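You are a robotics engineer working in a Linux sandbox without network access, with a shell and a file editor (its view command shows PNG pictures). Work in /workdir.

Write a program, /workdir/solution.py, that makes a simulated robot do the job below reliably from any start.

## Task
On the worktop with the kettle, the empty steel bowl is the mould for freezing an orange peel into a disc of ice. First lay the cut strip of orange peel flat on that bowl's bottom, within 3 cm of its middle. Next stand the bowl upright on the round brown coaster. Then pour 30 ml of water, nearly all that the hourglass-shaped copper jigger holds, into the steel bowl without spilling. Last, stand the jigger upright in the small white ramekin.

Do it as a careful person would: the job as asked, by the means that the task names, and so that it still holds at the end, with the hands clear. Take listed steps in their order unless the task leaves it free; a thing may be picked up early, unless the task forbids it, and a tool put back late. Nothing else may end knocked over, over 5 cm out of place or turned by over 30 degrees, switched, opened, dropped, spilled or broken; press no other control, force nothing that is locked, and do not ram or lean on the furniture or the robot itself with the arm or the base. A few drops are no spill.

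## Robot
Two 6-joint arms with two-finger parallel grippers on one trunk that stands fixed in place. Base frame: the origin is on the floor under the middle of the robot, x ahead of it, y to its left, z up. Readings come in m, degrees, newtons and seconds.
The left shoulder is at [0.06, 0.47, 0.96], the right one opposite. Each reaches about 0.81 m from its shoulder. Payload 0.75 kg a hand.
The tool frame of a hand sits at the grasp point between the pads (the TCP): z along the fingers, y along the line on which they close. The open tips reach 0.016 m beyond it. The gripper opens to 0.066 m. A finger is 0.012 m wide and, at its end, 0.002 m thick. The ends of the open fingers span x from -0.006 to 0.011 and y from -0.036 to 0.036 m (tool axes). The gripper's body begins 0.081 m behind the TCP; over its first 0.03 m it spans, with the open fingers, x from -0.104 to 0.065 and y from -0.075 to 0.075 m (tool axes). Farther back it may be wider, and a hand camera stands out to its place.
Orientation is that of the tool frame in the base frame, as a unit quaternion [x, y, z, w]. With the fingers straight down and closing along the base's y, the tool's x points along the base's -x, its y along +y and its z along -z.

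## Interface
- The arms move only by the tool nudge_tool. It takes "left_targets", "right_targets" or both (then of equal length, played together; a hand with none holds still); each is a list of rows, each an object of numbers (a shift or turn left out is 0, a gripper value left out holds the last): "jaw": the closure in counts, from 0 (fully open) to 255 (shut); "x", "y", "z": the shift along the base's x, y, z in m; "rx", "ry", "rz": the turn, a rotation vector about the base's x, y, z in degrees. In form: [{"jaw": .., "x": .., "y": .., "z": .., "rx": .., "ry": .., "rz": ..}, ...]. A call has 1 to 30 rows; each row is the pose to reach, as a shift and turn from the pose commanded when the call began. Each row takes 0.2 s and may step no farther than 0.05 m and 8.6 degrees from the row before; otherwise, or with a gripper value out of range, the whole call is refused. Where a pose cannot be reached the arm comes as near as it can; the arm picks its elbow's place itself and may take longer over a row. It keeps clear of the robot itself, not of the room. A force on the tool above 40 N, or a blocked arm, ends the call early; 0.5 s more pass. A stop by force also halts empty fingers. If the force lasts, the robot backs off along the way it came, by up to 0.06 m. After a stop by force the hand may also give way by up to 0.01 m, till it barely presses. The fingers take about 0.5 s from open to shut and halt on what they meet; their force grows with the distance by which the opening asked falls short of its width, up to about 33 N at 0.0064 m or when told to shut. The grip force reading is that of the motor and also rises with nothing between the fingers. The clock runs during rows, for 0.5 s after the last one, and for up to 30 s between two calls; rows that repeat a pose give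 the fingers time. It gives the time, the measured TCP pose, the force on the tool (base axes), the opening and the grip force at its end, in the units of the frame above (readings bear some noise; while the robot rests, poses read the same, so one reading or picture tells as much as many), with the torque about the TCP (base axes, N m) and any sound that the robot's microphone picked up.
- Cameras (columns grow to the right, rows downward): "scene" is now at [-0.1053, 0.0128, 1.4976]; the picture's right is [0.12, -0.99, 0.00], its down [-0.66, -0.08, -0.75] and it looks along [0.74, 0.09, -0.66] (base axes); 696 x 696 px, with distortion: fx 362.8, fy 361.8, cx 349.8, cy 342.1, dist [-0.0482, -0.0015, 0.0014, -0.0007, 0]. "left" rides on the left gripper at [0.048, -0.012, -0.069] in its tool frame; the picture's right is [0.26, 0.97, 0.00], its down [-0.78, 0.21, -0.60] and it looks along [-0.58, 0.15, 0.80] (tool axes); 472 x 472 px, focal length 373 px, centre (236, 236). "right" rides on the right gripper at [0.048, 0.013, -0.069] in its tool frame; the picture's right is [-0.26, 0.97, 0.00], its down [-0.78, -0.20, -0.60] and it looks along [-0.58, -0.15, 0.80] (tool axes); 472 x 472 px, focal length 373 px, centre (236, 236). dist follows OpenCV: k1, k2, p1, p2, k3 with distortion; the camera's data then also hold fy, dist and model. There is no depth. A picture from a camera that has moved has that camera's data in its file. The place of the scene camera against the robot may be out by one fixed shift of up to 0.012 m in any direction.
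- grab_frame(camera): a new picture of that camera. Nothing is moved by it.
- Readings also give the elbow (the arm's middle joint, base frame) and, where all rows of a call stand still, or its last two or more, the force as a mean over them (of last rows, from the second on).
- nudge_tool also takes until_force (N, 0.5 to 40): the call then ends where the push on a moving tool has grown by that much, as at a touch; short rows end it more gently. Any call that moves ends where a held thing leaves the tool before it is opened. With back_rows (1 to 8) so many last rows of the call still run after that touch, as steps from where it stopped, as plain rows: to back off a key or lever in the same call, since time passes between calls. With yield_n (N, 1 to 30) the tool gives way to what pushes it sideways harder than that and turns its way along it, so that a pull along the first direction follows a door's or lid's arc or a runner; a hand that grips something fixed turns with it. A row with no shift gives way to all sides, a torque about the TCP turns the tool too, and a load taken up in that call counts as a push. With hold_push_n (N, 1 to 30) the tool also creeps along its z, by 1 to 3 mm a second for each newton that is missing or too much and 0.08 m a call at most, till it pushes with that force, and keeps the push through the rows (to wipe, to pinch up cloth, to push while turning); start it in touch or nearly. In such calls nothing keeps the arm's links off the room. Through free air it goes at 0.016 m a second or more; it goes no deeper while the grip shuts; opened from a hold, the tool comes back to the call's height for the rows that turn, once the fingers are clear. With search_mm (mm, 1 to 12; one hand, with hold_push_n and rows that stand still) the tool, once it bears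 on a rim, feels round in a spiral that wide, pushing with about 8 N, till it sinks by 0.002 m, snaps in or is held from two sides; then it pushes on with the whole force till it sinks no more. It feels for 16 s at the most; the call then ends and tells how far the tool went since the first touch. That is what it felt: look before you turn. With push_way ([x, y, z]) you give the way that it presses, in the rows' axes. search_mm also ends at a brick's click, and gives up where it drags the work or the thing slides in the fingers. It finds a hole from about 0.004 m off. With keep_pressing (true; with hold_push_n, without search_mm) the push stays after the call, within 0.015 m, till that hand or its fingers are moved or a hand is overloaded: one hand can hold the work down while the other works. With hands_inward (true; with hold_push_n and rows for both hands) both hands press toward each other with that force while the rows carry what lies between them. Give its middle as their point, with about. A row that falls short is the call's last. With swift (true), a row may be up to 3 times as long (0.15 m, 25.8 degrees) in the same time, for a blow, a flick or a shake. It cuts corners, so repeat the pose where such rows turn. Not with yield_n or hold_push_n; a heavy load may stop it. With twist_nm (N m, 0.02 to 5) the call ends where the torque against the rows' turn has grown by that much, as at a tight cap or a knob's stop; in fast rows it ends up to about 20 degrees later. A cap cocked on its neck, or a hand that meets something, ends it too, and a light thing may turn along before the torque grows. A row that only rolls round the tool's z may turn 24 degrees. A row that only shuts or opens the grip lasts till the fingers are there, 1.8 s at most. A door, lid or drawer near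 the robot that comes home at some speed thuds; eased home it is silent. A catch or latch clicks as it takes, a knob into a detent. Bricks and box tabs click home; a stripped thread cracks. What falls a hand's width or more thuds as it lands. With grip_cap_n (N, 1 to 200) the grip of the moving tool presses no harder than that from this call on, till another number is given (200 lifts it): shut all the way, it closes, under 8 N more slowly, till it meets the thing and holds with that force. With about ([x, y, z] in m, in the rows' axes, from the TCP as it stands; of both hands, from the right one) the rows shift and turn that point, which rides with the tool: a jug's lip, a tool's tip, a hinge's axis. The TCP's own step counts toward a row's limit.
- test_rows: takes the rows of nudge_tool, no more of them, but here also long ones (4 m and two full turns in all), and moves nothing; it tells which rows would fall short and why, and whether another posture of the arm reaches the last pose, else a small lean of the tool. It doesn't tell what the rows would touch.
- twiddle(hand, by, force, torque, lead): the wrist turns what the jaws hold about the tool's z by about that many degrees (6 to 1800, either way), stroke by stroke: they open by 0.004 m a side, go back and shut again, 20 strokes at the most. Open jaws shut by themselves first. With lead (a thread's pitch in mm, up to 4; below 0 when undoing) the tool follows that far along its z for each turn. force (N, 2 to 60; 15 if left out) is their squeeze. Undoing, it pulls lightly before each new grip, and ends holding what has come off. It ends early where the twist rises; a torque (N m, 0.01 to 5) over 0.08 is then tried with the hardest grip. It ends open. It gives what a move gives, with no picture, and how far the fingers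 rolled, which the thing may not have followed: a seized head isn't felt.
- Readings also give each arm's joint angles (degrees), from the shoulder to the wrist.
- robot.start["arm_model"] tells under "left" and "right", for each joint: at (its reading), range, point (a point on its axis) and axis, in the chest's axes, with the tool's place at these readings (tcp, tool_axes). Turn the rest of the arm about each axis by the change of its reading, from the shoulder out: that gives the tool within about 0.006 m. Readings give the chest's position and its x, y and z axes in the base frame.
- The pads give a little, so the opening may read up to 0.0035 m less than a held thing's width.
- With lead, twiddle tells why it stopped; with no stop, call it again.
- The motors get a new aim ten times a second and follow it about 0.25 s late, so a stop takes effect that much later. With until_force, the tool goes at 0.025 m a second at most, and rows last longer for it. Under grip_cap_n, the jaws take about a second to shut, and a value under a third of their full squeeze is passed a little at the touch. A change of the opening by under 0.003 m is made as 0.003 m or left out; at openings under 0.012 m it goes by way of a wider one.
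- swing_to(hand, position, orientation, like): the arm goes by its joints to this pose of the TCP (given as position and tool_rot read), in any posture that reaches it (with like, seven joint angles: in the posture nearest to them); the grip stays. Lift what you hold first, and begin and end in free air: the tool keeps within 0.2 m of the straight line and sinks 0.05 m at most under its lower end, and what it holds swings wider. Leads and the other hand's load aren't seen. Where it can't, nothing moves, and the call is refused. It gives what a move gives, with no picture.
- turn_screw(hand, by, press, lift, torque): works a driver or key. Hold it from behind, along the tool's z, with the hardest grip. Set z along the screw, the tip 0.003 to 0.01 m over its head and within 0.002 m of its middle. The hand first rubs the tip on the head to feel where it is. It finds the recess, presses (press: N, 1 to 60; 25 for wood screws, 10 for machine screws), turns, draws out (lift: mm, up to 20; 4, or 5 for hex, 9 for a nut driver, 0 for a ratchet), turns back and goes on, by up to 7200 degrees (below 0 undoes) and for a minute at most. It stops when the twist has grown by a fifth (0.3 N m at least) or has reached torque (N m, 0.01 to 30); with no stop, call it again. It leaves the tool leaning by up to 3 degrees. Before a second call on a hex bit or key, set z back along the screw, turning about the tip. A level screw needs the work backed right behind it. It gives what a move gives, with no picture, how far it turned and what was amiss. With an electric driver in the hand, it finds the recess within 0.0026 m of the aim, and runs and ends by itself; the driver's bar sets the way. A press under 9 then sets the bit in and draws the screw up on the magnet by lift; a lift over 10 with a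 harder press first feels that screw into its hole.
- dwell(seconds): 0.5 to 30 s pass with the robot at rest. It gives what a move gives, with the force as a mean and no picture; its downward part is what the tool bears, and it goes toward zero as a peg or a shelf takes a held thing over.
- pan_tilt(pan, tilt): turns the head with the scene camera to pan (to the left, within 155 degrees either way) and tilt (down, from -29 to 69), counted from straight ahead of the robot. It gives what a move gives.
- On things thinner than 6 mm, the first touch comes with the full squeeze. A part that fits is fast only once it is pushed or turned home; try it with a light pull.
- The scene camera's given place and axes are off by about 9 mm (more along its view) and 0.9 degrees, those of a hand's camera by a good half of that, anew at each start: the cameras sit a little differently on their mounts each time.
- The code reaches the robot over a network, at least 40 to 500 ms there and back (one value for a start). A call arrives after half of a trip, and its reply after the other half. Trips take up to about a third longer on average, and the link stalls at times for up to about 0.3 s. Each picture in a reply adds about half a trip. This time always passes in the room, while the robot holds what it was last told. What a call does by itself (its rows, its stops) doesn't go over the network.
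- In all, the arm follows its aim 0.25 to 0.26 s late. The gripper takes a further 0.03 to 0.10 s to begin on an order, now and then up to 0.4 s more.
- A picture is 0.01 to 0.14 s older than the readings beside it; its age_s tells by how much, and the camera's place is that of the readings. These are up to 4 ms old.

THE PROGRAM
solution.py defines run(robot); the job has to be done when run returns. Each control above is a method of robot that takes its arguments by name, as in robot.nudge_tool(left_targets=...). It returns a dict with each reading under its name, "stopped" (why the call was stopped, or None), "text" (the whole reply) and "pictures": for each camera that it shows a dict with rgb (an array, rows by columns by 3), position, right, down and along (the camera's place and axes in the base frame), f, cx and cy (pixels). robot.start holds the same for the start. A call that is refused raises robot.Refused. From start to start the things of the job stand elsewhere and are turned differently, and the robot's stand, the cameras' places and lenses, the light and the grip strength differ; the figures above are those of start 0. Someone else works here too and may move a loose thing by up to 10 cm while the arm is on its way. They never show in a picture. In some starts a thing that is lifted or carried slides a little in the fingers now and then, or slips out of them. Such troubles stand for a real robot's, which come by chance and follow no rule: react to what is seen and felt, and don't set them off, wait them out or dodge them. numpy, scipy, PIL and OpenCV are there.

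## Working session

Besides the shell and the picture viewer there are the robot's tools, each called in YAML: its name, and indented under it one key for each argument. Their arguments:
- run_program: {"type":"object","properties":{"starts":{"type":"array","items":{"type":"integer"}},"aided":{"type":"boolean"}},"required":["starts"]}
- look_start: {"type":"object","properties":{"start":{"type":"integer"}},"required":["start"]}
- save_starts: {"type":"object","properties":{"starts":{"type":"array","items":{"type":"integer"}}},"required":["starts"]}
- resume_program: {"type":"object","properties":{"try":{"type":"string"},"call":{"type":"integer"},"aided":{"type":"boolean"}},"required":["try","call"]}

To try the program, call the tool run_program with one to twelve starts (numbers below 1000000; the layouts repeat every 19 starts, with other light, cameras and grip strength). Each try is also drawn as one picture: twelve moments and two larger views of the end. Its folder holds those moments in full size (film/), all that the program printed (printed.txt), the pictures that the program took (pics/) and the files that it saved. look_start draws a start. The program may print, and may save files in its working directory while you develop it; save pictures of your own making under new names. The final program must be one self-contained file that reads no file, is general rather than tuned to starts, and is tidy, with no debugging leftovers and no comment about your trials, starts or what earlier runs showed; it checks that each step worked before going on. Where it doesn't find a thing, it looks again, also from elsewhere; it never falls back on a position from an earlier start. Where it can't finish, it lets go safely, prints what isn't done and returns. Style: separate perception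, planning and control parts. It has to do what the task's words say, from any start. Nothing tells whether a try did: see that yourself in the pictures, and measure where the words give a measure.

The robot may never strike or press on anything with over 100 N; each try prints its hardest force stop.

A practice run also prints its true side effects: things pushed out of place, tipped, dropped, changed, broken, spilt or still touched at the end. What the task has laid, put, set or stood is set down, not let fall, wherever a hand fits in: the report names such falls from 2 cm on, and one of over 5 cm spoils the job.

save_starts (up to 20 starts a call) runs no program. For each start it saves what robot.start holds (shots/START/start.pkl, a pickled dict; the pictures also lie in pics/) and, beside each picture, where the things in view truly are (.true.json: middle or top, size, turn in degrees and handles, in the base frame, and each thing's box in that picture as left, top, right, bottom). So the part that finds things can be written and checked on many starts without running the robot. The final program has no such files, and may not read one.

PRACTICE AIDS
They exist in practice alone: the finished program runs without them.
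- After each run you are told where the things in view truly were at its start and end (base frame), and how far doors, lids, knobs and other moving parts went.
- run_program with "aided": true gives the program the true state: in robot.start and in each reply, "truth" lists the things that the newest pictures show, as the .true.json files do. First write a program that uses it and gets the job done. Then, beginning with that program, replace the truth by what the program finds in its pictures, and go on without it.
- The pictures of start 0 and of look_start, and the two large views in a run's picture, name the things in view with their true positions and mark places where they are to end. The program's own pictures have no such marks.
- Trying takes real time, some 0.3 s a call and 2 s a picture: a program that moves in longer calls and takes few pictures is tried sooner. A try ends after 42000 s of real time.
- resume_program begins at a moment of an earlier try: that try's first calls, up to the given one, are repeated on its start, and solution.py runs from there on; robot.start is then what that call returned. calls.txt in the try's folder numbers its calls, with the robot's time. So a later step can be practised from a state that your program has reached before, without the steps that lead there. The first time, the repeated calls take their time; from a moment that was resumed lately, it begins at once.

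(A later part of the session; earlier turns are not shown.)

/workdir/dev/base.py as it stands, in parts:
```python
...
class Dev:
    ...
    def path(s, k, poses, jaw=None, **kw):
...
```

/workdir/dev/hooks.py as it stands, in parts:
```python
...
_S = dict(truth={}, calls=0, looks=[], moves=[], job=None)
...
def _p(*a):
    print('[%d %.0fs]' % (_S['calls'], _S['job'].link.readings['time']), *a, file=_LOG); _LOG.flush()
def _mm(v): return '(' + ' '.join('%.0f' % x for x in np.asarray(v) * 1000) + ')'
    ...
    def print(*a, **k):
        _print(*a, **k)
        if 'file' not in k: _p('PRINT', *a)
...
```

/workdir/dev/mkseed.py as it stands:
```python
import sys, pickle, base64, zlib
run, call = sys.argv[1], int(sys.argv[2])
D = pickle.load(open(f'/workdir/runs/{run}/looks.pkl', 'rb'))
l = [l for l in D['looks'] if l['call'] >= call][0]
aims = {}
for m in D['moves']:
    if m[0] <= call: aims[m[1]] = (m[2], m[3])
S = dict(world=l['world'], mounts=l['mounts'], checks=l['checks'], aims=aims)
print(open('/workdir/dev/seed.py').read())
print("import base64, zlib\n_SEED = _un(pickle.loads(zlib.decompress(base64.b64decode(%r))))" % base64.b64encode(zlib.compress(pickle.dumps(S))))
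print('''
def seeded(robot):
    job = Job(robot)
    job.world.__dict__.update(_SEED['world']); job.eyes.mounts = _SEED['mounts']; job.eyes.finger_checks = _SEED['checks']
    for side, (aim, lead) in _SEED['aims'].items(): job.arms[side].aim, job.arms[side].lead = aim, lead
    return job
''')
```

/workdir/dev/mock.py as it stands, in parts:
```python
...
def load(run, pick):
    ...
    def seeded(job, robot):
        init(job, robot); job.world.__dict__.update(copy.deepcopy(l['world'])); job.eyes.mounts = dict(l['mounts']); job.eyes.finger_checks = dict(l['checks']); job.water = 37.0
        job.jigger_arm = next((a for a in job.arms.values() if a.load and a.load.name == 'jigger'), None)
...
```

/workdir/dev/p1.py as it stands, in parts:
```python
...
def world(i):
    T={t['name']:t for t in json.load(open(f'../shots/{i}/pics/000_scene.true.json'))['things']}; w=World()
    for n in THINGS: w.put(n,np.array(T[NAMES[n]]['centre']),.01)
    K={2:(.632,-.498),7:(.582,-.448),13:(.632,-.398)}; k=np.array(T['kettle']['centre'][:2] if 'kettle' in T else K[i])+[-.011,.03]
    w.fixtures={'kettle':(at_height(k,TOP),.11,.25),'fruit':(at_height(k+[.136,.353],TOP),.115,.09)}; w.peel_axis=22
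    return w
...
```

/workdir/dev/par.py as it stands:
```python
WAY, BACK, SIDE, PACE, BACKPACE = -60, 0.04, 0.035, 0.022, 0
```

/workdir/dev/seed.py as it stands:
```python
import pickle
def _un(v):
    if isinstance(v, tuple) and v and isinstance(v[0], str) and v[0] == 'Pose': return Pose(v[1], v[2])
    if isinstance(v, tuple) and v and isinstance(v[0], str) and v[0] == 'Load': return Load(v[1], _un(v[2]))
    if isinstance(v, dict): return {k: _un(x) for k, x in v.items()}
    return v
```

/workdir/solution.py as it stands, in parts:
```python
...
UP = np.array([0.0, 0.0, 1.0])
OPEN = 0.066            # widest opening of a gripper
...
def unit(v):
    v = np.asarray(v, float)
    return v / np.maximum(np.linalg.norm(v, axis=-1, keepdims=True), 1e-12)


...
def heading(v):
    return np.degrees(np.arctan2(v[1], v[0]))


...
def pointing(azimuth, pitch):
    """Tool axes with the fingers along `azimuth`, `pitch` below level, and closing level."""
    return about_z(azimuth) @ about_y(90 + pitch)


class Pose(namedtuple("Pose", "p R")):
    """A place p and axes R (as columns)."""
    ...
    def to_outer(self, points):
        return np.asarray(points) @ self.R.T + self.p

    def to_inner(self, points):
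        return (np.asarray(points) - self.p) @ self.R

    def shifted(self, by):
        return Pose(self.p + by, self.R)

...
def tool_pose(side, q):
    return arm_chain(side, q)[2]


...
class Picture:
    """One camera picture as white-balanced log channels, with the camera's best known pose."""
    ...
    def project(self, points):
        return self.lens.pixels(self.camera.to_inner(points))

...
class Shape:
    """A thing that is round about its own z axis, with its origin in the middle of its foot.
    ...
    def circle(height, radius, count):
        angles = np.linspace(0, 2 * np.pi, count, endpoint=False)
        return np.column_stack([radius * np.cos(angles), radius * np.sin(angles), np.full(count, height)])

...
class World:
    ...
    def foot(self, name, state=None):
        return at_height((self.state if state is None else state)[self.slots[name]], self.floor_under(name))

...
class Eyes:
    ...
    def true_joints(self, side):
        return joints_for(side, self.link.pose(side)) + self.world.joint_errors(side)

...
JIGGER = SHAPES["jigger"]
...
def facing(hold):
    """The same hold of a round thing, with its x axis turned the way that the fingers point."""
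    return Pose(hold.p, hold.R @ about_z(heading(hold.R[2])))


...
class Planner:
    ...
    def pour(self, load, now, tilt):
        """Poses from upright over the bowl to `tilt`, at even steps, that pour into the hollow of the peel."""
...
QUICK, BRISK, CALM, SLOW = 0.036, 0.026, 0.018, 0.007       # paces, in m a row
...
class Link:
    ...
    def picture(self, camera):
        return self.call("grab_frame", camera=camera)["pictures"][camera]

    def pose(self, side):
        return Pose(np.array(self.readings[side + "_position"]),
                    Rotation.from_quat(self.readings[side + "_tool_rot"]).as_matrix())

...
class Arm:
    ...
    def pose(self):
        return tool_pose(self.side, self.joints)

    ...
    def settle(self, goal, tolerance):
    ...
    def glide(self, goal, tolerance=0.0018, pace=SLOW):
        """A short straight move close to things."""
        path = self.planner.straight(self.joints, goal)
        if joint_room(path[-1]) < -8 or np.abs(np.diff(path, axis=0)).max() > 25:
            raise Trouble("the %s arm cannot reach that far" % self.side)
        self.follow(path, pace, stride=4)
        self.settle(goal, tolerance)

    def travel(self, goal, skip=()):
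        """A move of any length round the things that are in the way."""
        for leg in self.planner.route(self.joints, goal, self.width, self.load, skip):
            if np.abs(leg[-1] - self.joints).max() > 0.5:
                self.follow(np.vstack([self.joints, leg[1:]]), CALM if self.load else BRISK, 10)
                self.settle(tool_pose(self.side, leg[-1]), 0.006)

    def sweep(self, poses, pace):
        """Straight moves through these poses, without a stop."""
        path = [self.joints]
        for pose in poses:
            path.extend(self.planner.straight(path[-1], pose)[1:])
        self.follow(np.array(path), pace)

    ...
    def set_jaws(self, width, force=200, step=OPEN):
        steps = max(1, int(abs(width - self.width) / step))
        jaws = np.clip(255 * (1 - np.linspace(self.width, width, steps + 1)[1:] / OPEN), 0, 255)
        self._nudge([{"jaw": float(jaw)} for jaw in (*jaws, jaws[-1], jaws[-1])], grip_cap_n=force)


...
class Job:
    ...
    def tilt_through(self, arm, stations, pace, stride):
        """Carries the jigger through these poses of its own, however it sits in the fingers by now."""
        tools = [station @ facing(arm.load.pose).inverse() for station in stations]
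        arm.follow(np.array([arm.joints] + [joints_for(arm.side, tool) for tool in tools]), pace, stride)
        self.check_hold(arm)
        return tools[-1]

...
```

```bash
cd /workdir/dev; python3 mkseed.py 036_start383 143 > s383.py; python3 mkseed.py 036_start389 134 > s389.py
cat > x11.py <<'EOF'
def run(robot):
    global THROW
    job = _S['job'] = seeded(robot)
    arm = job.jigger_arm = next(a for a in job.arms.values() if a.load); other = next(a for a in job.arms.values() if not a.load)
    THROW = P.get('throw', THROW); tilt = P.get('tilt', 76); b = job.world.foot('bowl'); hold = facing(arm.load.pose)
    if 'aim' in P: job.world.state[job.world.slots['peel']] += P['aim']
    poses = P['plan'](job, arm, tilt) if 'plan' in P else arm.planner.pour(arm.load, arm.joints, tilt).poses
    sign = 1 if other.side == 'left' else -1
    R = pointing(-72 * sign, P.get('watch', 66)); mount = job.eyes.mounts[other.side]
    other.set_jaws(OPEN); other.travel(Pose(b + [0.0, 0, 0.02] - R @ mount.to_outer(unit([0, -0.25, 1]) * 0.3), R))
    arm.travel(poses[0].shifted(UP * 0.055)); arm.glide(poses[0], 0.006, CALM)
    course = [pose @ hold for pose in poses]; dry = P.get('dry', 5)
    lips = [s.to_outer(Shape.circle(JIGGER.height, JIGGER.radius, 36)) for s in course[dry:]]
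    print('lips', ' '.join(_mm(l[l[:, 2].argmin()] - b) for l in lips), 'heading %.0f' % heading(course[-1].R[:, 2]))
    arm.settle(job.tilt_through(arm, course[:dry], CALM, 6), 0.004)
    shots = []
    def snap():
        r = job.link.call('grab_frame', camera=other.side); p = r['pictures'][other.side]; T = {t['name']: t for t in r.get('truth', [])}
        Q = Picture(p); Q.camera = tool_pose(other.side, job.eyes.true_joints(other.side)) @ mount
        shots.append((job.link.readings['time'], p['rgb'], Q.project(np.array([b]))[0], Q.camera.to_inner(b)[2])); _p('snap', T.get('orange peel'), T.get('tall copper jigger', {}).get('tilt'))
    t1 = job.link.readings['time']
    for k, (a, z, pace) in enumerate(P.get('parts', [(dry, 13, 0.014)])):
        job.tilt_through(arm, course[a:z], pace, 30); t0 = job.link.readings['time']; snap()
    print('took %.1f' % (t0 - t1), 'tilt %.1f' % arm.load_tilt)
    job.link.call('dwell', seconds=P.get('hold', 0.5)); snap()
    job.tilt_through(arm, [s.shifted(UP * 0.035) for s in course[-3:3:-1]] + [course[0].shifted(UP * 0.04)], QUICK, 24); snap()
    arm.sweep([arm.pose.shifted([-0.03, -0.14 * sign, 0.03])], QUICK); snap()
    while job.link.readings['time'] < t0 + P.get('watch_for', 17): job.link.call('dwell', seconds=3.5); snap()
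    job.link.picture('scene')
    pickle.dump([(t - t0, *r) for t, *r in shots], open('shots.pkl', 'wb'))
EOF
cat > px.sh <<'EOF'
#!/bin/bash
cd /workdir; echo "P = dict($2)" > dev/par.py
cat src/[a-f]_*.py dev/hooks.py dev/s$1.py dev/plans.py dev/par.py dev/x11.py > solution.py; python3 -c "compile(open('solution.py').read(),'s','exec')"; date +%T
EOF
echo > plans.py
cat > v5.py <<'EOF'
import sys, pickle, glob, cv2, numpy as np
rows = []; W = int(sys.argv[1]); N = 1600 // W
for run in sys.argv[2:]:
    f = glob.glob(f'/workdir/runs/{run}*')[0]; S = pickle.load(open(f + '/shots.pkl', 'rb')); ims = []
    if len(sys.argv) > 3: S = [S[int(round(k))] for k in np.linspace(0, len(S) - 1, N - 1)]
    for t, im, px, d in S:
        z = W / (0.2 * 373 / d); M = np.array([[z, 0, W / 2 - z * px[0]], [0, z, W * 0.42 - z * px[1]]])
        im = cv2.warpAffine(np.ascontiguousarray(im[..., ::-1]), M, (W, W), flags=cv2.INTER_CUBIC)
        im = np.clip(im * (190 / np.percentile(im, 80)), 0, 255).astype(np.uint8)
        cv2.putText(im, '%s t%.1f' % (run, t), (3, 14), 0, 0.5, (255, 0, 0), 1); ims.append(im)
    sc = cv2.imread(sorted(glob.glob(f + '/pics/*scene.png'))[-1]); ims.append(cv2.resize(sc[220:440, 200:420], (W, W), interpolation=cv2.INTER_CUBIC))
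    while len(ims) % N: ims.append(ims[0] * 0)
    rows += [np.hstack(ims[i:i + N]) for i in range(0, len(ims), N)]
cv2.imwrite('/workdir/pics/v.png', np.vstack(rows))
EOF
./px.sh 383 ""; cat > m11.py <<'EOF'
import sys; sys.path.insert(0, '/workdir/dev')
from mock import *
G, Robot = load('036_start' + sys.argv[1], lambda L: [l for l in L if any(x and x.name == 'jigger' for x in l['world']['loads'].values())][0])
G['DEAD_BAND'] = np.zeros(6); G['run'](Robot()); print(open('dev.txt').read()[-900:])
EOF
python3 m11.py 383 2>&1 | cut -c1-200
```

```text
14:13:44
lips (-15 3 168) (-15 3 160) (-15 3 141) (-15 3 122) (-15 3 106) (-15 3 106) (-15 3 105) (-15 3 104) heading -32
took 5.2 tilt 75.5
[1 178s]    jaws (0.066,) 0.066 0.0
[3 182s]    travel left [0.45  0.223 1.1  ] err (-2 -2 -1) q [-25.   9.  75. -17.  81.  47.]
[8 189s]    travel right [0.478 0.109 1.063] err (-0 0 -0) q [ 58.  40.  50. -27.  30.  30.]
[9 190s]    glide right [0.478 0.109 1.008] err (3 2 0) 0.5
[13 199s] snap None None
[15 199s] snap None None
[17 203s] snap None None
[19 205s] snap None None
[21 208s] snap None None
[23 212s] snap None None
[25 215s] snap None None
[27 219s] snap None None
```

resume_program:
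  try: "036_start383"
  call: 143
  aided: true

```text
start 383: the program ran to its end; ended at 220 s after 25 calls; force stops 0; side effects: jigger is still touched; picture: runs/037_start383/film.png
truly, at the start (base frame, m): orange peel middle [0.33, 0.13, 0.914]; steel cube bowl middle [0.559, 0.32, 0.938], turned 36.0 degrees; coaster middle [0.507, 0.085, 0.913], turned -64.0 degrees; tall copper jigger middle [0.383, 0.009, 0.971], turned -66.0 degrees; ramekin middle [0.518, -0.147, 0.933], turned 149.0 degrees; kettle switch middle [0.499, -0.453, 0.948], turned to 0.0 degrees (shut 0.0, open 14.0); kettle lid middle [0.573, -0.371, 1.125], turned to -0.0 degrees (shut 0.0, open 82.0); kettle middle [0.582, -0.398, 1.024], turned -70.0 degrees; kettle base middle [0.571, -0.368, 0.921], turned -70.0 degrees; top sink run drawer middle [0.474, 0.155, 0.787], slid to 0.0 (shut 0.0, open 0.475)
truly, at the end (base frame, m): orange peel middle [0.497, 0.082, 0.924]; steel cube bowl middle [0.5, 0.085, 0.944], turned 10.0 degrees; tall copper jigger middle [0.445, -0.041, 1.077], turned -57.0 degrees; ramekin middle [0.518, -0.147, 0.933], turned 149.0 degrees; orange middle [0.661, 0.003, 0.953]; orange middle [0.706, -0.061, 0.953]; white fruit bowl middle [0.707, -0.015, 0.934], turned -90.0 degrees; top sink run drawer middle [0.474, 0.155, 0.787], slid to 0.0 (shut 0.0, open 0.475); orange middle [0.754, 0.001, 0.953]; kettle lid middle [0.573, -0.371, 1.125], turned to -0.0 degrees (shut 0.0, open 82.0); kettle base middle [0.571, -0.368, 0.921], turned -70.0 degrees; kettle middle [0.582, -0.398, 1.024], turned -70.0 degrees; tumbler middle [0.734, 0.175, 1.446], turned -50.0 degrees; tumbler middle [0.728, 0.28, 1.446], turned -90.0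 degrees
truly, parts that move: kettle switch turns from 0 (shut) to 14 (open) degrees: 0 at the start, 0 to 0 on the way, 0 at the end; kettle lid turns from 0 (shut) to 82 (open) degrees: -0 at the start, -0 to -0 on the way, -0 at the end; top sink run drawer slides from 0 (shut) to 475 (open) mm: 0 at the start, 0 to 0 on the way, 0 at the end; second sink run drawer slides from 0 (shut) to 475 (open) mm: 0 at the start, 0 to 0 on the way, 0 at the end; tap lever turns from 0 (shut) to 40 (open) degrees: 0 at the start, 0 to 0 on the way, 0 at the end
lips (-15 3 168) (-15 3 160) (-15 3 141) (-15 3 122) (-15 3 106) (-15 3 106) (-15 3 105) (-15 3 104) heading -32
took 5.2 tilt 75.3
```

```bash
cd /workdir/dev; ls -la --time-style=full-iso ../runs/037_start383 | head -12; python3 v5.py 400 037
```

```text
total 5704
drwxr-xr-x   4 agent agent    4096 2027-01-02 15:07:00.863056573 +0000 .
drwxr-xr-x 107 agent agent    4096 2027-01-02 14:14:34.834941588 +0000 ..
-rw-r--r--   1 agent agent    3645 1970-01-01 00:00:00.000000000 +0000 calls.txt
-rw-r--r--   1 agent agent    1645 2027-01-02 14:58:22.827037639 +0000 dev.txt
drwxr-xr-x   2 agent agent    4096 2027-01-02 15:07:00.775056570 +0000 film
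-rw-r--r--   1 agent agent 1005864 1970-01-01 00:00:00.000000000 +0000 film.png
drwxr-xr-x   2 agent agent    4096 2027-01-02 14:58:46.805971260 +0000 pics
-rw-r--r--   1 agent agent     132 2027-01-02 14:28:36.386972346 +0000 printed.txt
-rw-r--r--   1 agent agent 4679508 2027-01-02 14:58:46.839038517 +0000 shots.pkl
-rw-r--r--   1 agent agent  121137 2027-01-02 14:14:34.847157050 +0000 solution.py
```

View /workdir/pics/v.png

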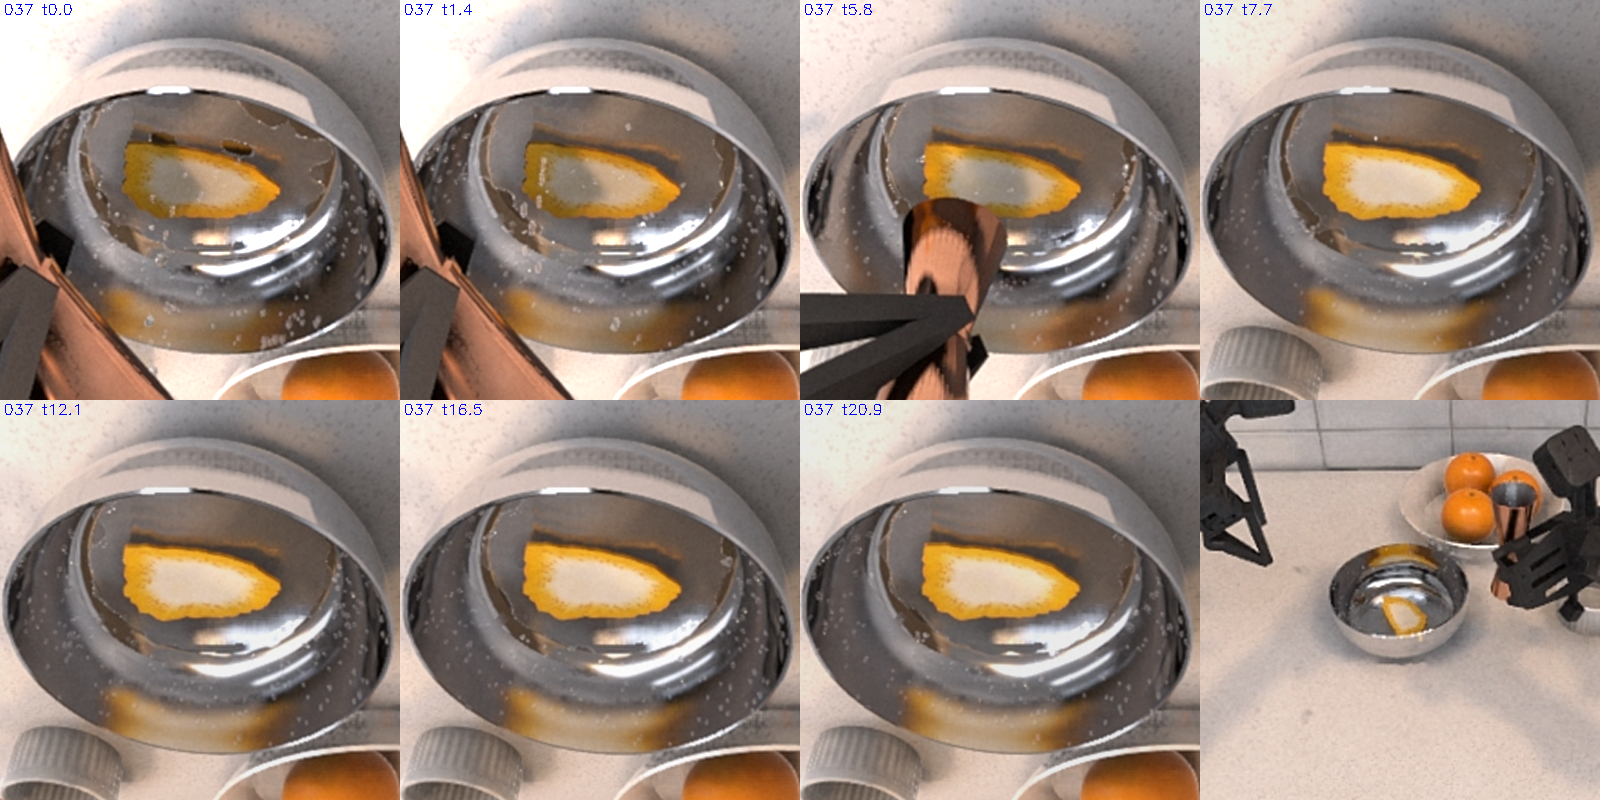

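```bash
cd /workdir/runs; for d in 036_* 035_start4 035_start6; do echo $d $(stat -c %y $d/solution.py | cut -c9-19) $(stat -c %y $d/dev.txt | cut -c9-19) $(stat -c %y $d/film | cut -c9-19); done; for f in $(ls -tr 037_start383/pics/*.png | tail -12); do stat -c '%y %n' $f | cut -c12-19,36-; done; for f in $(ls -tr 036_start392/pics/*.png | tail -9); do stat -c '%y %n' $f | cut -c12-19,36-; done
```

```text
036_start2 02 07:26:25 02 07:34:07 02 07:34:17
036_start383 02 07:26:04 02 08:12:18 02 08:14:53
036_start386 02 07:25:47 02 08:20:33 02 08:23:44
036_start387 02 07:26:05 02 09:27:06 02 09:28:41
036_start389 02 07:26:26 02 08:19:07 02 08:21:32
036_start390 02 07:25:48 02 08:12:24 02 08:17:20
036_start391 02 07:26:04 02 08:20:48 02 08:23:42
036_start392 02 07:26:05 02 08:08:11 02 08:12:15
036_start395 02 07:25:47 02 08:25:23 02 08:27:54
036_start397 02 07:26:26 02 08:21:52 02 08:23:42
036_start398 02 07:25:47 02 08:14:53 02 08:18:49
036_start8 02 07:26:25 02 07:32:02 02 07:32:12
035_start4 02 05:15:49 02 06:31:59 02 06:35:20
035_start6 02 05:16:07 02 06:27:51 02 06:29:34
00:00:00 037_start383/pics/198_scene.png
00:00:00 037_start383/pics/197_left.png
00:00:00 037_start383/pics/195_left.png
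00:00:00 037_start383/pics/193_left.png
00:00:00 037_start383/pics/190_left.png
00:00:00 037_start383/pics/188_left.png
00:00:00 037_start383/pics/186_left.png
00:00:00 037_start383/pics/184_left.png
00:00:00 037_start383/pics/169_right.png
00:00:00 036_start392/pics/015_left.png
00:00:00 036_start392/pics/010_scene.png
00:00:00 036_start392/pics/009_scene.png
00:00:00 036_start392/pics/006_right.png
00:00:00 036_start392/pics/003_left.png
00:00:00 036_start392/pics/002_scene.png
00:00:00 036_start392/pics/000_scene.png
00:00:00 036_start392/pics/000_right.png
00:00:00 036_start392/pics/000_left.png
```

```bash
cd /workdir/runs; for s in 390 392 398 386 391 395 397; do echo == $s; sed -n '/>> pick_jigger/,$p' 036_start$s/dev.txt | grep -o "look [a-z]* .*held.*err ([^)]*)" | sed 's/(.*held/ held/' | tr '\n' ';'; echo; sed -n '/>> stand_jigger/,$p' 036_start$s/dev.txt | grep "sweep\|dash\|look.*jigger\|PRINT" | cut -c1-200; done; for d in 034_*; do echo $d $(stat -c %y $d/solution.py | cut -c12-19) $(stat -c %y $d/dev.txt | cut -c12-19) $(head -1 $d/printed.txt); done
```

```text
== 390
look right  held tilt 4.5 true 3 err (-0 -4 4);look scene  held tilt 0.3 true 3 err (1 -3 7);look right  held tilt 1.9 true 3 err (0 -3 4);look right  held tilt 25.7 true 28 err (0 -3 4);look scene  held tilt 25.7 true 28 err (0 -3 4);look scene  held tilt 1.2 true 4 err (-0 -4 3);look right  held tilt 1.6 true 4 err (0 -3 3);
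[151 178s]    dash right [ 0.626 -0.107  1.046] err (-2 -2 12)
[154 180s]    sweep right [ 0.626 -0.107  0.996] err (2 -1 3) [2.6, 3.0, 4.9]
[155 181s]    sweep right [ 0.626 -0.107  0.981] err (-0 -0 1) [3.3, 2.4, 5.1]
[157 187s]    sweep right [ 0.565 -0.125  1.105] err (-0 5 -9) [-0.1, 0.6, -8.2]
[158 187s] look right ('jigger',) j(2 -4) | d(0 1 -1)(0.1 0.0 0.0) je(0.3 -0.2 0.2 -1.3 0.6 1.1) | j:0.31/0.88/0.39
[158 187s] PRINT Done.
== 392
look right  held tilt 2.0 true 0 err (-0 -7 1);look scene  held tilt 0.5 true 3 err (4 -8 2);look right  held tilt 0.5 true 3 err (1 -6 1);look right  held tilt 27.1 true 27 err (2 -7 1);look scene  held tilt 27.1 true 28 err (2 -7 1);look scene  held tilt 0.1 true 0 err (-1 -8 0);look right  held tilt 1.5 true 0 err (-1 -8 1);
[144 174s]    dash right [ 0.577 -0.116  1.036] err (-1 -0 2)
[147 176s]    sweep right [ 0.577 -0.116  0.985] err (-0 -1 -0) [0.6, 3.3, 4.3]
[148 177s]    sweep right [ 0.577 -0.116  0.97 ] err (1 -0 1) [2.6, 0.0, 5.5]
[150 182s]    sweep right [ 0.51  -0.128  1.082] err (-1 2 -6) [0.8, -1.9, -7.9]
[151 182s] look right ('jigger',) j(2 -8) | d(-0 0 -1)(-0.0 0.1 0.0) je(0.0 0.3 -0.0 -2.1 1.5 -4.3) | j:0.36/0.94/0.45
[151 182s] PRINT Done.
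== 398
look right  held tilt 1.6 true 0 err (4 -5 0);look scene  held tilt 0.4 true 2 err (6 -6 1);look right  held tilt 0.9 true 1 err (3 -4 2);look right  held tilt 24.8 true 23 err (3 -5 1);look scene  held tilt 24.8 true 23 err (3 -5 1);look scene  held tilt 0.6 true 4 err (2 -5 1);look right  held tilt 0.6 true 4 err (3 -5 1);
[157 207s]    dash right [ 0.575 -0.166  1.038] err (-0 2 8)
[160 210s]    sweep right [ 0.574 -0.166  0.989] err (-2 -1 2) [2.6, 2.6, 4.7]
[161 211s]    sweep right [ 0.574 -0.166  0.974] err (1 0 2) [-0.3, -0.1, 6.3]
[163 216s]    sweep right [ 0.509 -0.174  1.089] err (-2 -1 -9) [1.3, -0.1, -9.8]
[164 216s] look right ('jigger',) j(7 -6) | d(-0 -1 -0)(-0.0 0.1 -0.2) je(0.6 -0.2 0.1 -2.5 -0.9 -1.4) | j:0.33/0.88/0.48
[164 216s] PRINT Done.
== 386
look right  held tilt 2.3 true 1 err (2 -6 -2);look scene  held tilt 0.3 true 3 err (4 -5 0);look right  held tilt 0.4 true 3 err (4 -4 -1);look right  held tilt 25.7 true 25 err (2 -4 -3);look scene  held tilt 25.7 true 25 err (2 -4 -3);look scene  held tilt 0.4 true 3 err (1 -6 -2);look right  held tilt 2.1 true 3 err (-1 -4 0);
[186 277s]    dash right [ 0.608 -0.1    1.039] err (1 -2 4)
[189 280s]    sweep right [ 0.609 -0.101  0.988] err (-1 -1 9) [0.1, 2.4, 5.0]
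[191 283s]    sweep right [ 0.609 -0.101  0.973] err (-1 1 0) [1.4, -0.6, 4.0]
[193 288s]    sweep right [ 0.54  -0.112  1.082] err (0 2 -7) [3.2, 1.6, -9.0]
[194 288s] look right ('jigger',) j(2 -3) | d(-0 0 -1)(0.1 0.1 0.0) je(-1.4 -0.2 0.3 2.6 0.2 1.1) | j:0.31/0.86/0.43
[194 288s] PRINT Done.
== 391
look right  held tilt 2.4 true 1 err (4 -3 1);look scene  held tilt 0.5 true 1 err (4 -5 4);look right  held tilt 0.5 true 1 err (4 -4 6);look right  held tilt 25.8 true 25 err (4 -5 6);look scene  held tilt 25.8 true 25 err (4 -5 5);look scene  held tilt 0.8 true 4 err (0 -4 -0);look right  held tilt 1.1 true 4 err (1 -4 4);
[148 183s]    dash right [ 0.532 -0.19   1.038] err (-0 -2 6)
[151 185s]    sweep right [ 0.531 -0.19   0.989] err (-0 0 0) [2.1, 0.5, 5.0]
[152 187s]    sweep right [ 0.531 -0.19   0.974] err (1 -1 3) [0.6, 2.1, 8.0]
[154 191s]    sweep right [ 0.463 -0.2    1.082] err (-1 3 -3) [3.0, 0.5, -7.7]
[155 191s] look right ('jigger',)  | d(-0 1 1)(0.1 -0.1 0.2) je(-0.1 -0.5 -0.2 -0.5 -0.6 6.8) | j:0.07/0.35/0.49 jW:0.07/0.35/0.49
[156 191s] look scene ('jigger',) p(11 -3) b(10 -5) r(3 -3) | j:- jW:- b:0.53/0.90/1.00 r:0.39/0.83/0.47
[160 198s] look scene ('jigger',) p(10 -3) b(10 -5) j(8 -5) r(3 -3) | j:0.45/0.79/1.00 b:0.53/0.89/1.00 r:0.40/0.79/0.75
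[160 198s] PRINT Done.
== 395
look right  held tilt 3.1 true 1 err (-2 -4 -0);look scene  held tilt 0.4 true 3 err (0 -4 4);look right  held tilt 0.8 true 3 err (-1 -2 2);look right  held tilt 25.7 true 24 err (-0 -3 0);look scene  held tilt 25.7 true 24 err (-0 -3 0);look scene  held tilt 1.2 true 4 err (-3 -3 3);look right  held tilt 3.0 true 4 err (-2 -2 5);
[311 427s]    dash right [ 0.621 -0.139  1.037] err (0 0 15)
[314 430s]    sweep right [ 0.62  -0.139  0.989] err (-2 -4 -1) [3.1, 3.1, 4.3]
[315 431s]    sweep right [ 0.62  -0.139  0.974] err (-2 0 2) [-13.3, -12.4, 2.0]
[317 436s]    sweep right [ 0.555 -0.145  1.097] err (0 4 -12) [-0.5, -1.6, -9.4]
[318 436s] look right ('jigger',) j(-1 -2) | d(-0 -0 -2)(0.0 0.3 -0.1) je(-1.1 -0.7 0.7 2.6 0.8 2.8) | j:0.33/0.86/0.48
[318 436s] PRINT Done.
== 397
look right  held tilt 1.8 true 1 err (6 -2 -1);look scene  held tilt 0.4 true 2 err (6 -1 4);look right  held tilt 1.0 true 2 err (6 -0 2);look scene  held tilt 0.6 true 4 err (5 -0 2);look right  held tilt 0.5 true 3 err (6 0 2);look right  held tilt 26.0 true 24 err (6 -0 2);look scene  held tilt 26.0 true 24 err (5 -0 1);look scene  held tilt 0.2 true 5 err (5 1 3);look right  held tilt 0.6 true 5 err (5 1 1);
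[172 266s]    dash right [ 0.533 -0.218  1.041] err (-1 -1 1)
[175 269s]    sweep right [ 0.532 -0.217  0.993] err (2 -1 -0) [0.2, 2.8, 5.4]
[176 271s]    sweep right [ 0.532 -0.217  0.978] err (1 1 2) [3.0, 0.3, 7.0]
[178 276s]    sweep right [ 0.465 -0.221  1.093] err (-3 -0 -3) [1.6, -1.4, -8.6]
[179 276s] look right ('jigger',) j(32 -2) | d(0 1 4)(0.1 -0.5 0.2) je(-0.7 -1.2 0.5 2.4 -2.5 -1.2) | j:0.11/0.56/0.43
[179 276s] PRINT Trouble: the jigger does not stand in the ramekin
[180 276s] look scene ('jigger',) p(8 2) b(6 1) r(5 -1) | b:0.57/0.91/1.00 j:0.19/0.66/0.17 jW:0.20/0.66/0.17 r:0.23/0.55/0.58
[184 283s] look scene ('jigger',) p(8 2) b(6 1) j(22 -3) r(6 -1) | b:0.57/0.91/1.00 j:0.38/0.80/1.00 r:0.40/0.78/0.75
[184 283s] PRINT Done.
034_start107 03:44:29 03:59:12 variant none 0 0.052 70
034_start126 03:44:10 04:31:22 variant up 3 0.052 70
034_start145 03:44:31 04:39:19 variant up 8 0.052 70
034_start164 03:43:49 04:41:28 variant up 16 0.052 70
034_start183 03:44:10 04:38:22 variant up 4 0.016 0
034_start202 03:44:30 04:30:36 variant up 3 0.058 110
034_start221 03:44:11 04:22:54 variant up 0 0.052 70
034_start240 03:43:49 04:36:23 variant up 6 0.045 150
034_start31 03:44:31 04:46:09 variant flip 0 0.052 70
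034_start50 03:44:09 04:47:49 variant flip 0 0.052 70
034_start69 03:43:49 04:39:52 variant flip 3 0.052 70
034_start88 03:43:49 04:45:14 variant flip 8 0.052 70
```

```bash
cd /workdir/runs; sed -n '/>> lay_peel/,/>> stand_bowl/p' 036_start395/dev.txt | grep -v "   put\|jaws" | cut -c1-175 | head -120
```

```text
[9 9s] >> lay_peel
[11 17s]    travel left [0.31  0.273 1.136] err (-3 -4 -3) q [-42. -24. 104.   4.  72.  -9.]
[12 17s] look left ('peel', 'bowl', 'coaster') p(3 -3) b(1 -0) c(3 -2) | d(1 2 -0)(0.4 -0.3 -0.1) je(0.1 0.0 0.1 -0.9 0.4 2.8) | b:0.44/0.83/0.55 c:0.60/0.99/0.74
[12 17s] >> pick_peel
[15 23s]    travel left [0.433 0.127 0.991] err (-0 0 -5) q [-43.  31.  58.   1.  90. -69.]
[16 23s] look scene ('peel',) p(3 -3) b(2 -1) c(3 -3) j(5 -6) r(4 -4) | j:0.59/0.96/1.00 c:0.66/0.99/0.96 b:0.19/0.76/0.24 r:0.38/0.81/0.98
[17 23s] look left ('peel',) p(-0 -1) | d(1 1 1)(-0.1 -0.2 0.0) je(0.2 -0.2 0.1 -0.9 0.3 2.9) | b:0.16/0.77/0.15
[19 27s]    glide left [0.43  0.129 0.972] err (-0 1 -1) 0.3
[20 27s] look left ('peel',) p(-1 -1) | d(-0 -0 0)(-0.0 -0.0 0.0) je(0.2 -0.2 0.1 -0.9 0.3 2.8) | b:-
[22 30s]    glide left [0.429 0.129 0.938] err (-0 0 2) 0.8
[28 36s]    lower True err (-0 -0 0)
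[29 39s] !!! time: 39.3 | left_position: [0.4294, 0.1281, 0.926] | left_tool_rot: [-0.213, 0.977, 0.003, 0.008] | left_ft_force: [-4.7, 4.9, -0.3] | left_mean force: [-0.55, 0
[29 39s] PRINT Trouble: the left arm was stopped: stopped in row 2 (left hand): the held thing left the tool; the commanded pose is now the measured one
[29 39s] >> recover
[32 43s]    glide left [0.427 0.128 0.937] err (-1 0 -2) 0.5
[35 47s]    glide left [0.427 0.128 0.999] err (-0 0 -1) 0.4
[35 47s] >> lay_peel
[38 53s]    travel left [0.302 0.265 1.136] err (-0 -1 4) q [-42. -25. 103.   3.  73.  -7.]
[39 53s] look left ('peel', 'bowl', 'coaster') p(2 -4) b(-0 -0) c(0 -1) r(2 -2) | d(-1 0 -0)(0.1 0.0 -0.2) je(0.2 -0.2 0.2 -1.0 0.6 3.0) | b:0.42/0.83/0.49 c:0.62/0.98/0.88 r:
[39 53s] >> pick_peel
[42 60s]    travel left [0.431 0.128 0.991] err (-0 -0 0) q [-43.  31.  58.   0.  91. -67.]
[43 60s] look scene ('peel',) p(2 -4) b(0 -1) c(0 -2) j(3 -5) r(2 -3) | j:0.62/0.96/1.00 c:0.67/0.99/1.00 b:0.20/0.78/0.26 r:0.38/0.81/0.98
[44 60s] look left ('peel',) p(1 -3) | d(1 -1 0)(-0.3 -0.3 0.0) je(0.2 -0.2 0.2 -1.0 0.0 3.0) | b:0.14/0.67/0.16
[46 63s]    glide left [0.43  0.129 0.972] err (-0 1 -1) 0.6
[47 63s] look left ('peel',) p(1 -2) | d(0 -0 0)(-0.1 -0.1 0.0) je(0.2 -0.3 0.2 -1.0 -0.0 2.9) | b:-
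[50 67s]    glide left [0.43  0.13  0.938] err (0 -0 2) 0.6
[58 75s]    lower True err (1 -0 5)
[62 81s]    glide left [0.432 0.13  0.952] err (0 -0 -3) 0.4
[68 90s]    travel left [0.547 0.332 1.008] err (-0 1 -4) q [-16.  31.  55.   0.  94. -67.]
[69 90s] look scene ('bowl',) b(-0 0) c(0 -2) j(2 -5) r(2 -3) | held tilt 0.4 true None err (2 -2 6) | j:0.61/0.96/1.00 c:0.67/0.99/1.00 b:- bW:0.60/0.99/0.58 r:0.39/0.82/0.98
[70 90s] look left ('bowl',)  | d(-1 -1 -0)(-0.2 0.3 -0.2) je(0.3 0.0 0.3 -1.3 0.2 3.2) | held tilt 0.8 true None err (1 -3 6) | b:- bW:-
[74 97s]    travel left [0.63  0.29  1.017] err (-0 0 0) q [-18.  38.  42.   0.  79. -84.]
[75 97s] look scene ('bowl',) b(0 0) c(-0 -3) j(2 -5) r(1 -4) | held tilt 19.9 true None err (-1 -2 5) | j:0.62/0.96/1.00 c:0.67/0.99/1.00 r:0.38/0.81/0.98 b:0.61/0.98/0.80
[76 97s] look left ('bowl',)  | d(-1 1 -1)(0.2 0.2 -0.0) je(0.3 0.0 0.2 -1.0 0.5 3.2) | held tilt 19.6 true None err (-2 -1 5) | b:0.27/0.81/0.14 bW:0.27/0.81/0.14
[81 102s]    glide left [0.631 0.29  1.017] err (1 1 3) 0.4
[87 110s]    glide left [0.631 0.29  0.953] err (1 -0 2) 0.4
[88 110s] look scene ('bowl',) b(0 1) c(-0 -2) j(2 -5) r(1 -3) | held tilt 20.4 true None err (-2 -1 6) | j:0.62/0.96/1.00 c:0.68/0.99/1.00 r:0.38/0.81/0.98 b:0.54/0.99/0.40
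[92 114s]    lower False err (0 -1 -3)
[92 114s] >> let_go
[95 120s]    glide left [0.606 0.297 1.012] err (1 1 3) 0.5
[96 120s] look left ('peel',) p(0 -2) b(1 -2) | d(1 -2 2)(-0.2 -0.6 -0.5) je(0.1 -0.1 0.1 -1.2 0.0 3.6) | b:0.43/0.91/0.40
[96 120s] PRINT Trouble: the peel does not lie in the middle of the bowl
[96 120s] >> recover
[96 120s] >> lay_peel
[96 120s] >> find
[97 120s] look scene ('peel',) b(1 -1) c(-1 -4) j(1 -7) r(0 -5) | j:0.62/0.96/1.00 c:0.68/0.99/1.00 r:0.38/0.81/0.98 b:0.54/0.97/0.75
[99 126s]    travel left [0.28  0.498 1.16 ] err (-1 -1 5) q [  8. -24.  93.  -1. 109.   7.]
[100 127s]    travel right [ 0.28  -0.498  1.16 ] err (3 0 -4) q [ -7. -23.  94.   0. 108.  -7.]
[101 127s] look scene ('peel',) b(1 -1) c(-1 -4) j(1 -7) r(0 -5) | j:0.62/0.96/1.00 c:0.68/0.99/1.00 r:0.38/0.81/0.98 b:0.60/0.97/1.00
[104 132s]    travel left [0.495 0.312 1.101] err (2 -1 -0) q [-20.  20.  56.   0. 100.  -3.]
[105 132s] look left ('peel',) p(2 -2) b(0 -2) | d(-2 1 2)(-0.0 0.3 0.1) je(0.3 -0.2 -0.0 -1.3 0.7 3.2) | b:0.50/0.86/0.91
[107 137s]    travel left [0.28  0.498 1.16 ] err (-2 -1 -1) q [  8. -25.  95.  -0. 107.   7.]
[112 145s]    travel left [0.615 0.295 1.002] err (0 1 1) q [-18.  45.  31.   0.  94.  30.]
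[113 145s] look scene ('peel',) b(0 -2) c(-2 -5) j(0 -7) r(-0 -6) | j:0.61/0.96/1.00 c:0.68/0.99/1.00 r:0.39/0.82/0.98 b:0.57/0.97/0.85
[114 145s] look left ('peel',) b(1 -3) | d(-0 2 0)(0.0 0.2 0.2) je(0.4 -0.0 -0.1 -1.3 0.7 3.3) | b:0.48/0.99/0.38
[114 145s] >> find
[115 145s] look scene ('peel',) b(1 -2) c(-1 -5) j(0 -8) r(-0 -7) | j:0.62/0.96/1.00 c:0.68/0.99/1.00 r:0.38/0.82/0.98 b:0.56/0.97/0.84
[117 152s]    travel left [0.28  0.498 1.16 ] err (1 1 3) q [  8. -24.  94.  -0. 108.   7.]
[118 153s]    travel right [ 0.28  -0.498  1.16 ] err (-0 -1 0) q [ -8. -24.  94.   0. 108.  -8.]
[119 153s] look scene ('peel',) b(1 -2) c(-1 -5) j(1 -8) r(-0 -7) | j:0.61/0.96/1.00 c:0.68/0.99/1.00 r:0.38/0.81/0.98 b:0.58/0.97/1.00
[122 159s]    travel left [0.497 0.312 1.101] err (3 1 -1) q [-19.  21.  54.  -0. 100.  -3.]
[123 159s] look left ('peel',) p(4 -2) b(1 -2) | d(-1 0 1)(0.0 0.1 0.2) je(0.4 -0.1 -0.3 -1.4 0.8 3.4) | b:0.50/0.86/0.87
[125 163s]    travel left [0.28  0.498 1.16 ] err (-0 -1 5) q [  7. -24.  93.  -0. 108.   7.]
[127 169s]    travel left [0.616 0.295 1.002] err (2 -1 -1) q [-17.  50.  23.  -0.  99.  29.]
[133 178s]    glide left [0.602 0.305 0.946] err (-1 -0 -0) 0.4
[140 184s]    lower True err (1 0 4)
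[144 189s] PRINT Trouble: the left arm cannot reach that far
[144 189s] >> recover
[152 199s]    glide left [0.631 0.285 0.944] err (-1 -0 -3) 0.6
[154 202s]    glide left [0.622 0.287 0.986] err (2 1 5) 0.6
[154 202s] >> lay_peel
[154 202s] >> find
[155 202s] look scene ('peel',) b(2 -0) c(-1 -4) j(1 -7) r(1 -6) | j:0.62/0.96/1.00 c:0.68/0.99/1.00 r:0.38/0.82/0.98 b:0.54/0.93/0.80
[157 208s]    travel left [0.28  0.498 1.16 ] err (-2 -0 1) q [  8. -24.  94.  -0. 108.   7.]
[158 209s]    travel right [ 0.28  -0.498  1.16 ] err (1 0 -3) q [ -8. -24.  95.   0. 108.  -7.]
[159 209s] look scene ('peel',) b(1 -1) c(-1 -4) j(2 -7) r(1 -6) | j:0.62/0.96/1.00 c:0.68/0.99/1.00 r:0.38/0.81/0.98 b:0.58/0.97/1.00
[162 215s]    travel left [0.526 0.294 1.101] err (3 -4 -2) q [-21.  32.  36.  -0. 108.  -3.]
[163 215s] look left ('peel',) p(5 -0) b(3 1) | d(0 2 2)(0.1 -0.3 0.4) je(0.6 -0.1 -0.3 -1.2 0.6 3.4) | b:0.57/0.86/0.89
[165 220s]    travel left [0.28  0.498 1.16 ] err (-4 -0 2) q [  8. -24.  94.  -0. 108.   7.]
[170 228s]    travel left [0.613 0.28  1.001] err (0 0 -0) q [-19.  34.  54.  -0.  72.   0.]
[171 228s] look scene ('peel',) b(3 1) c(1 -3) j(3 -6) r(2 -5) | j:0.61/0.96/1.00 c:0.68/0.99/1.00 r:0.39/0.82/0.98 b:0.54/0.96/0.69
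[172 228s] look left ('peel',) b(3 0) | d(-0 0 -0)(0.0 0.1 -0.0) je(0.6 0.0 -0.3 -1.4 0.6 3.5) | b:0.43/0.99/0.28
[172 228s] >> find
[173 228s] look scene ('peel',) b(3 0) c(1 -3) j(3 -6) r(2 -5) | j:0.61/0.96/1.00 c:0.68/0.99/1.00 r:0.39/0.81/0.98 b:0.54/0.96/0.69
[175 235s]    travel left [0.28  0.498 1.16 ] err (2 -0 3) q [  7. -23.  93.  -0. 108.   7.]
[176 236s]    travel right [ 0.28  -0.498  1.16 ] err (-3 -0 0) q [ -8. -24.  95.   0. 108.  -7.]
[177 236s] look scene ('peel',) b(3 0) c(1 -3) j(3 -6) r(2 -5) | j:0.61/0.96/1.00 c:0.68/0.99/1.00 r:0.39/0.82/0.98 b:0.60/0.97/1.00
[182 244s]    travel left [0.502 0.292 1.101] err (-1 1 0) q [-22.  23.  51.   1. 102.  -2.]
[183 244s] look left ('peel',) p(5 -1) b(3 0) | d(-0 1 1)(0.0 -0.1 0.3) je(0.6 -0.1 -0.3 -1.3 0.7 3.3) | b:0.57/0.83/1.00
[185 248s]    travel left [0.28  0.498 1.16 ] err (-1 0 5) q [  8. -24.  93.  -1. 109.   8.]
[188 254s]    travel left [0.613 0.28  1.001] err (3 1 -5) q [-19.  35.  53.  -0.  72.   1.]
[191 259s]    glide left [0.603 0.282 0.945] err (-1 2 0) 0.1
[199 267s]    lower True err (0 -1 6)
[205 275s]    glide left [0.623 0.278 1.001] err (0 -1 -1) 0.6
[206 275s] look left ('peel',) b(-9 31) | d(0 -3 3)(-0.2 -0.5 -0.2) je(0.3 -0.2 -0.4 -1.4 0.4 3.5) | b:0.17/0.52/0.22
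[208 279s]    travel left [0.559 0.309 1.033] err (2 2 -2) q [-18.  36.  41.   1. 100.  -2.]
[209 279s] look left ('peel', 'bowl')  | d(0 0 0)(0.1 -0.1 0.3) je(0.3 -0.1 -0.4 -1.3 0.4 3.2) | b:0.10/0.31/0.76
[209 279s] >> find
[210 279s] look scene ('peel',) b(2 -2) c(-0 -5) j(1 -8) r(1 -7) | j:0.62/0.96/1.00 c:0.68/0.99/1.00 r:0.38/0.81/0.98 b:0.06/0.39/0.83 bW:0.53/0.95/0.88
[212 284s]    travel left [0.28  0.498 1.16 ] err (0 0 4) q [  8. -24.  94.  -0. 108.   7.]
[213 285s]    travel right [ 0.28  -0.498  1.16 ] err (4 -0 -2) q [ -8. -23.  94.   1. 108.  -7.]
[214 285s] look scene ('peel',) b(2 -2) c(-1 -5) j(1 -8) r(1 -7) | j:0.62/0.96/1.00 c:0.68/0.99/1.00 r:0.38/0.81/0.98 b:0.58/0.98/1.00
[217 292s]    travel left [0.522 0.288 1.101] err (2 -2 -3) q [-22.  30.  38.  -0. 107.  -3.]
[218 292s] look left ('peel',) p(5 -2) b(3 -2) | d(-0 1 1)(0.0 -0.1 0.2) je(0.4 -0.1 -0.4 -1.3 0.7 3.2) | b:0.57/0.90/0.93
[220 296s]    travel left [0.28  0.498 1.16 ] err (-4 2 -1) q [  8. -25.  95.  -0. 107.   8.]
[220 296s] >> stand_bowl
```

```bash
cd /workdir; ls; wc -l src/*.py; cat build.sh; ls runs | tail -30
```

```text
build.sh
dev
pics
runs
shots
solution.py
src
start0
summ.py
  193 src/a_head.py
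  395 src/b_see.py
  332 src/c_world.py
  338 src/d_plan.py
  173 src/e_arm.py
  460 src/f_job.py
 1891 total
#!/bin/bash
cd /workdir
cat src/[a-f]_*.py > solution.py
[ "$1" = dev ] && cat dev/hooks.py >> solution.py
python3 -c "compile(open('solution.py').read(),'s','exec')"
034_start240
034_start31
034_start50
034_start69
034_start88
035_start0
035_start1
035_start13
035_start14
035_start16
035_start2
035_start3
035_start4
035_start5
035_start6
035_start8
035_start9
036_start2
036_start383
036_start386
036_start387
036_start389
036_start390
036_start391
036_start392
036_start395
036_start397
036_start398
036_start8
037_start383
```

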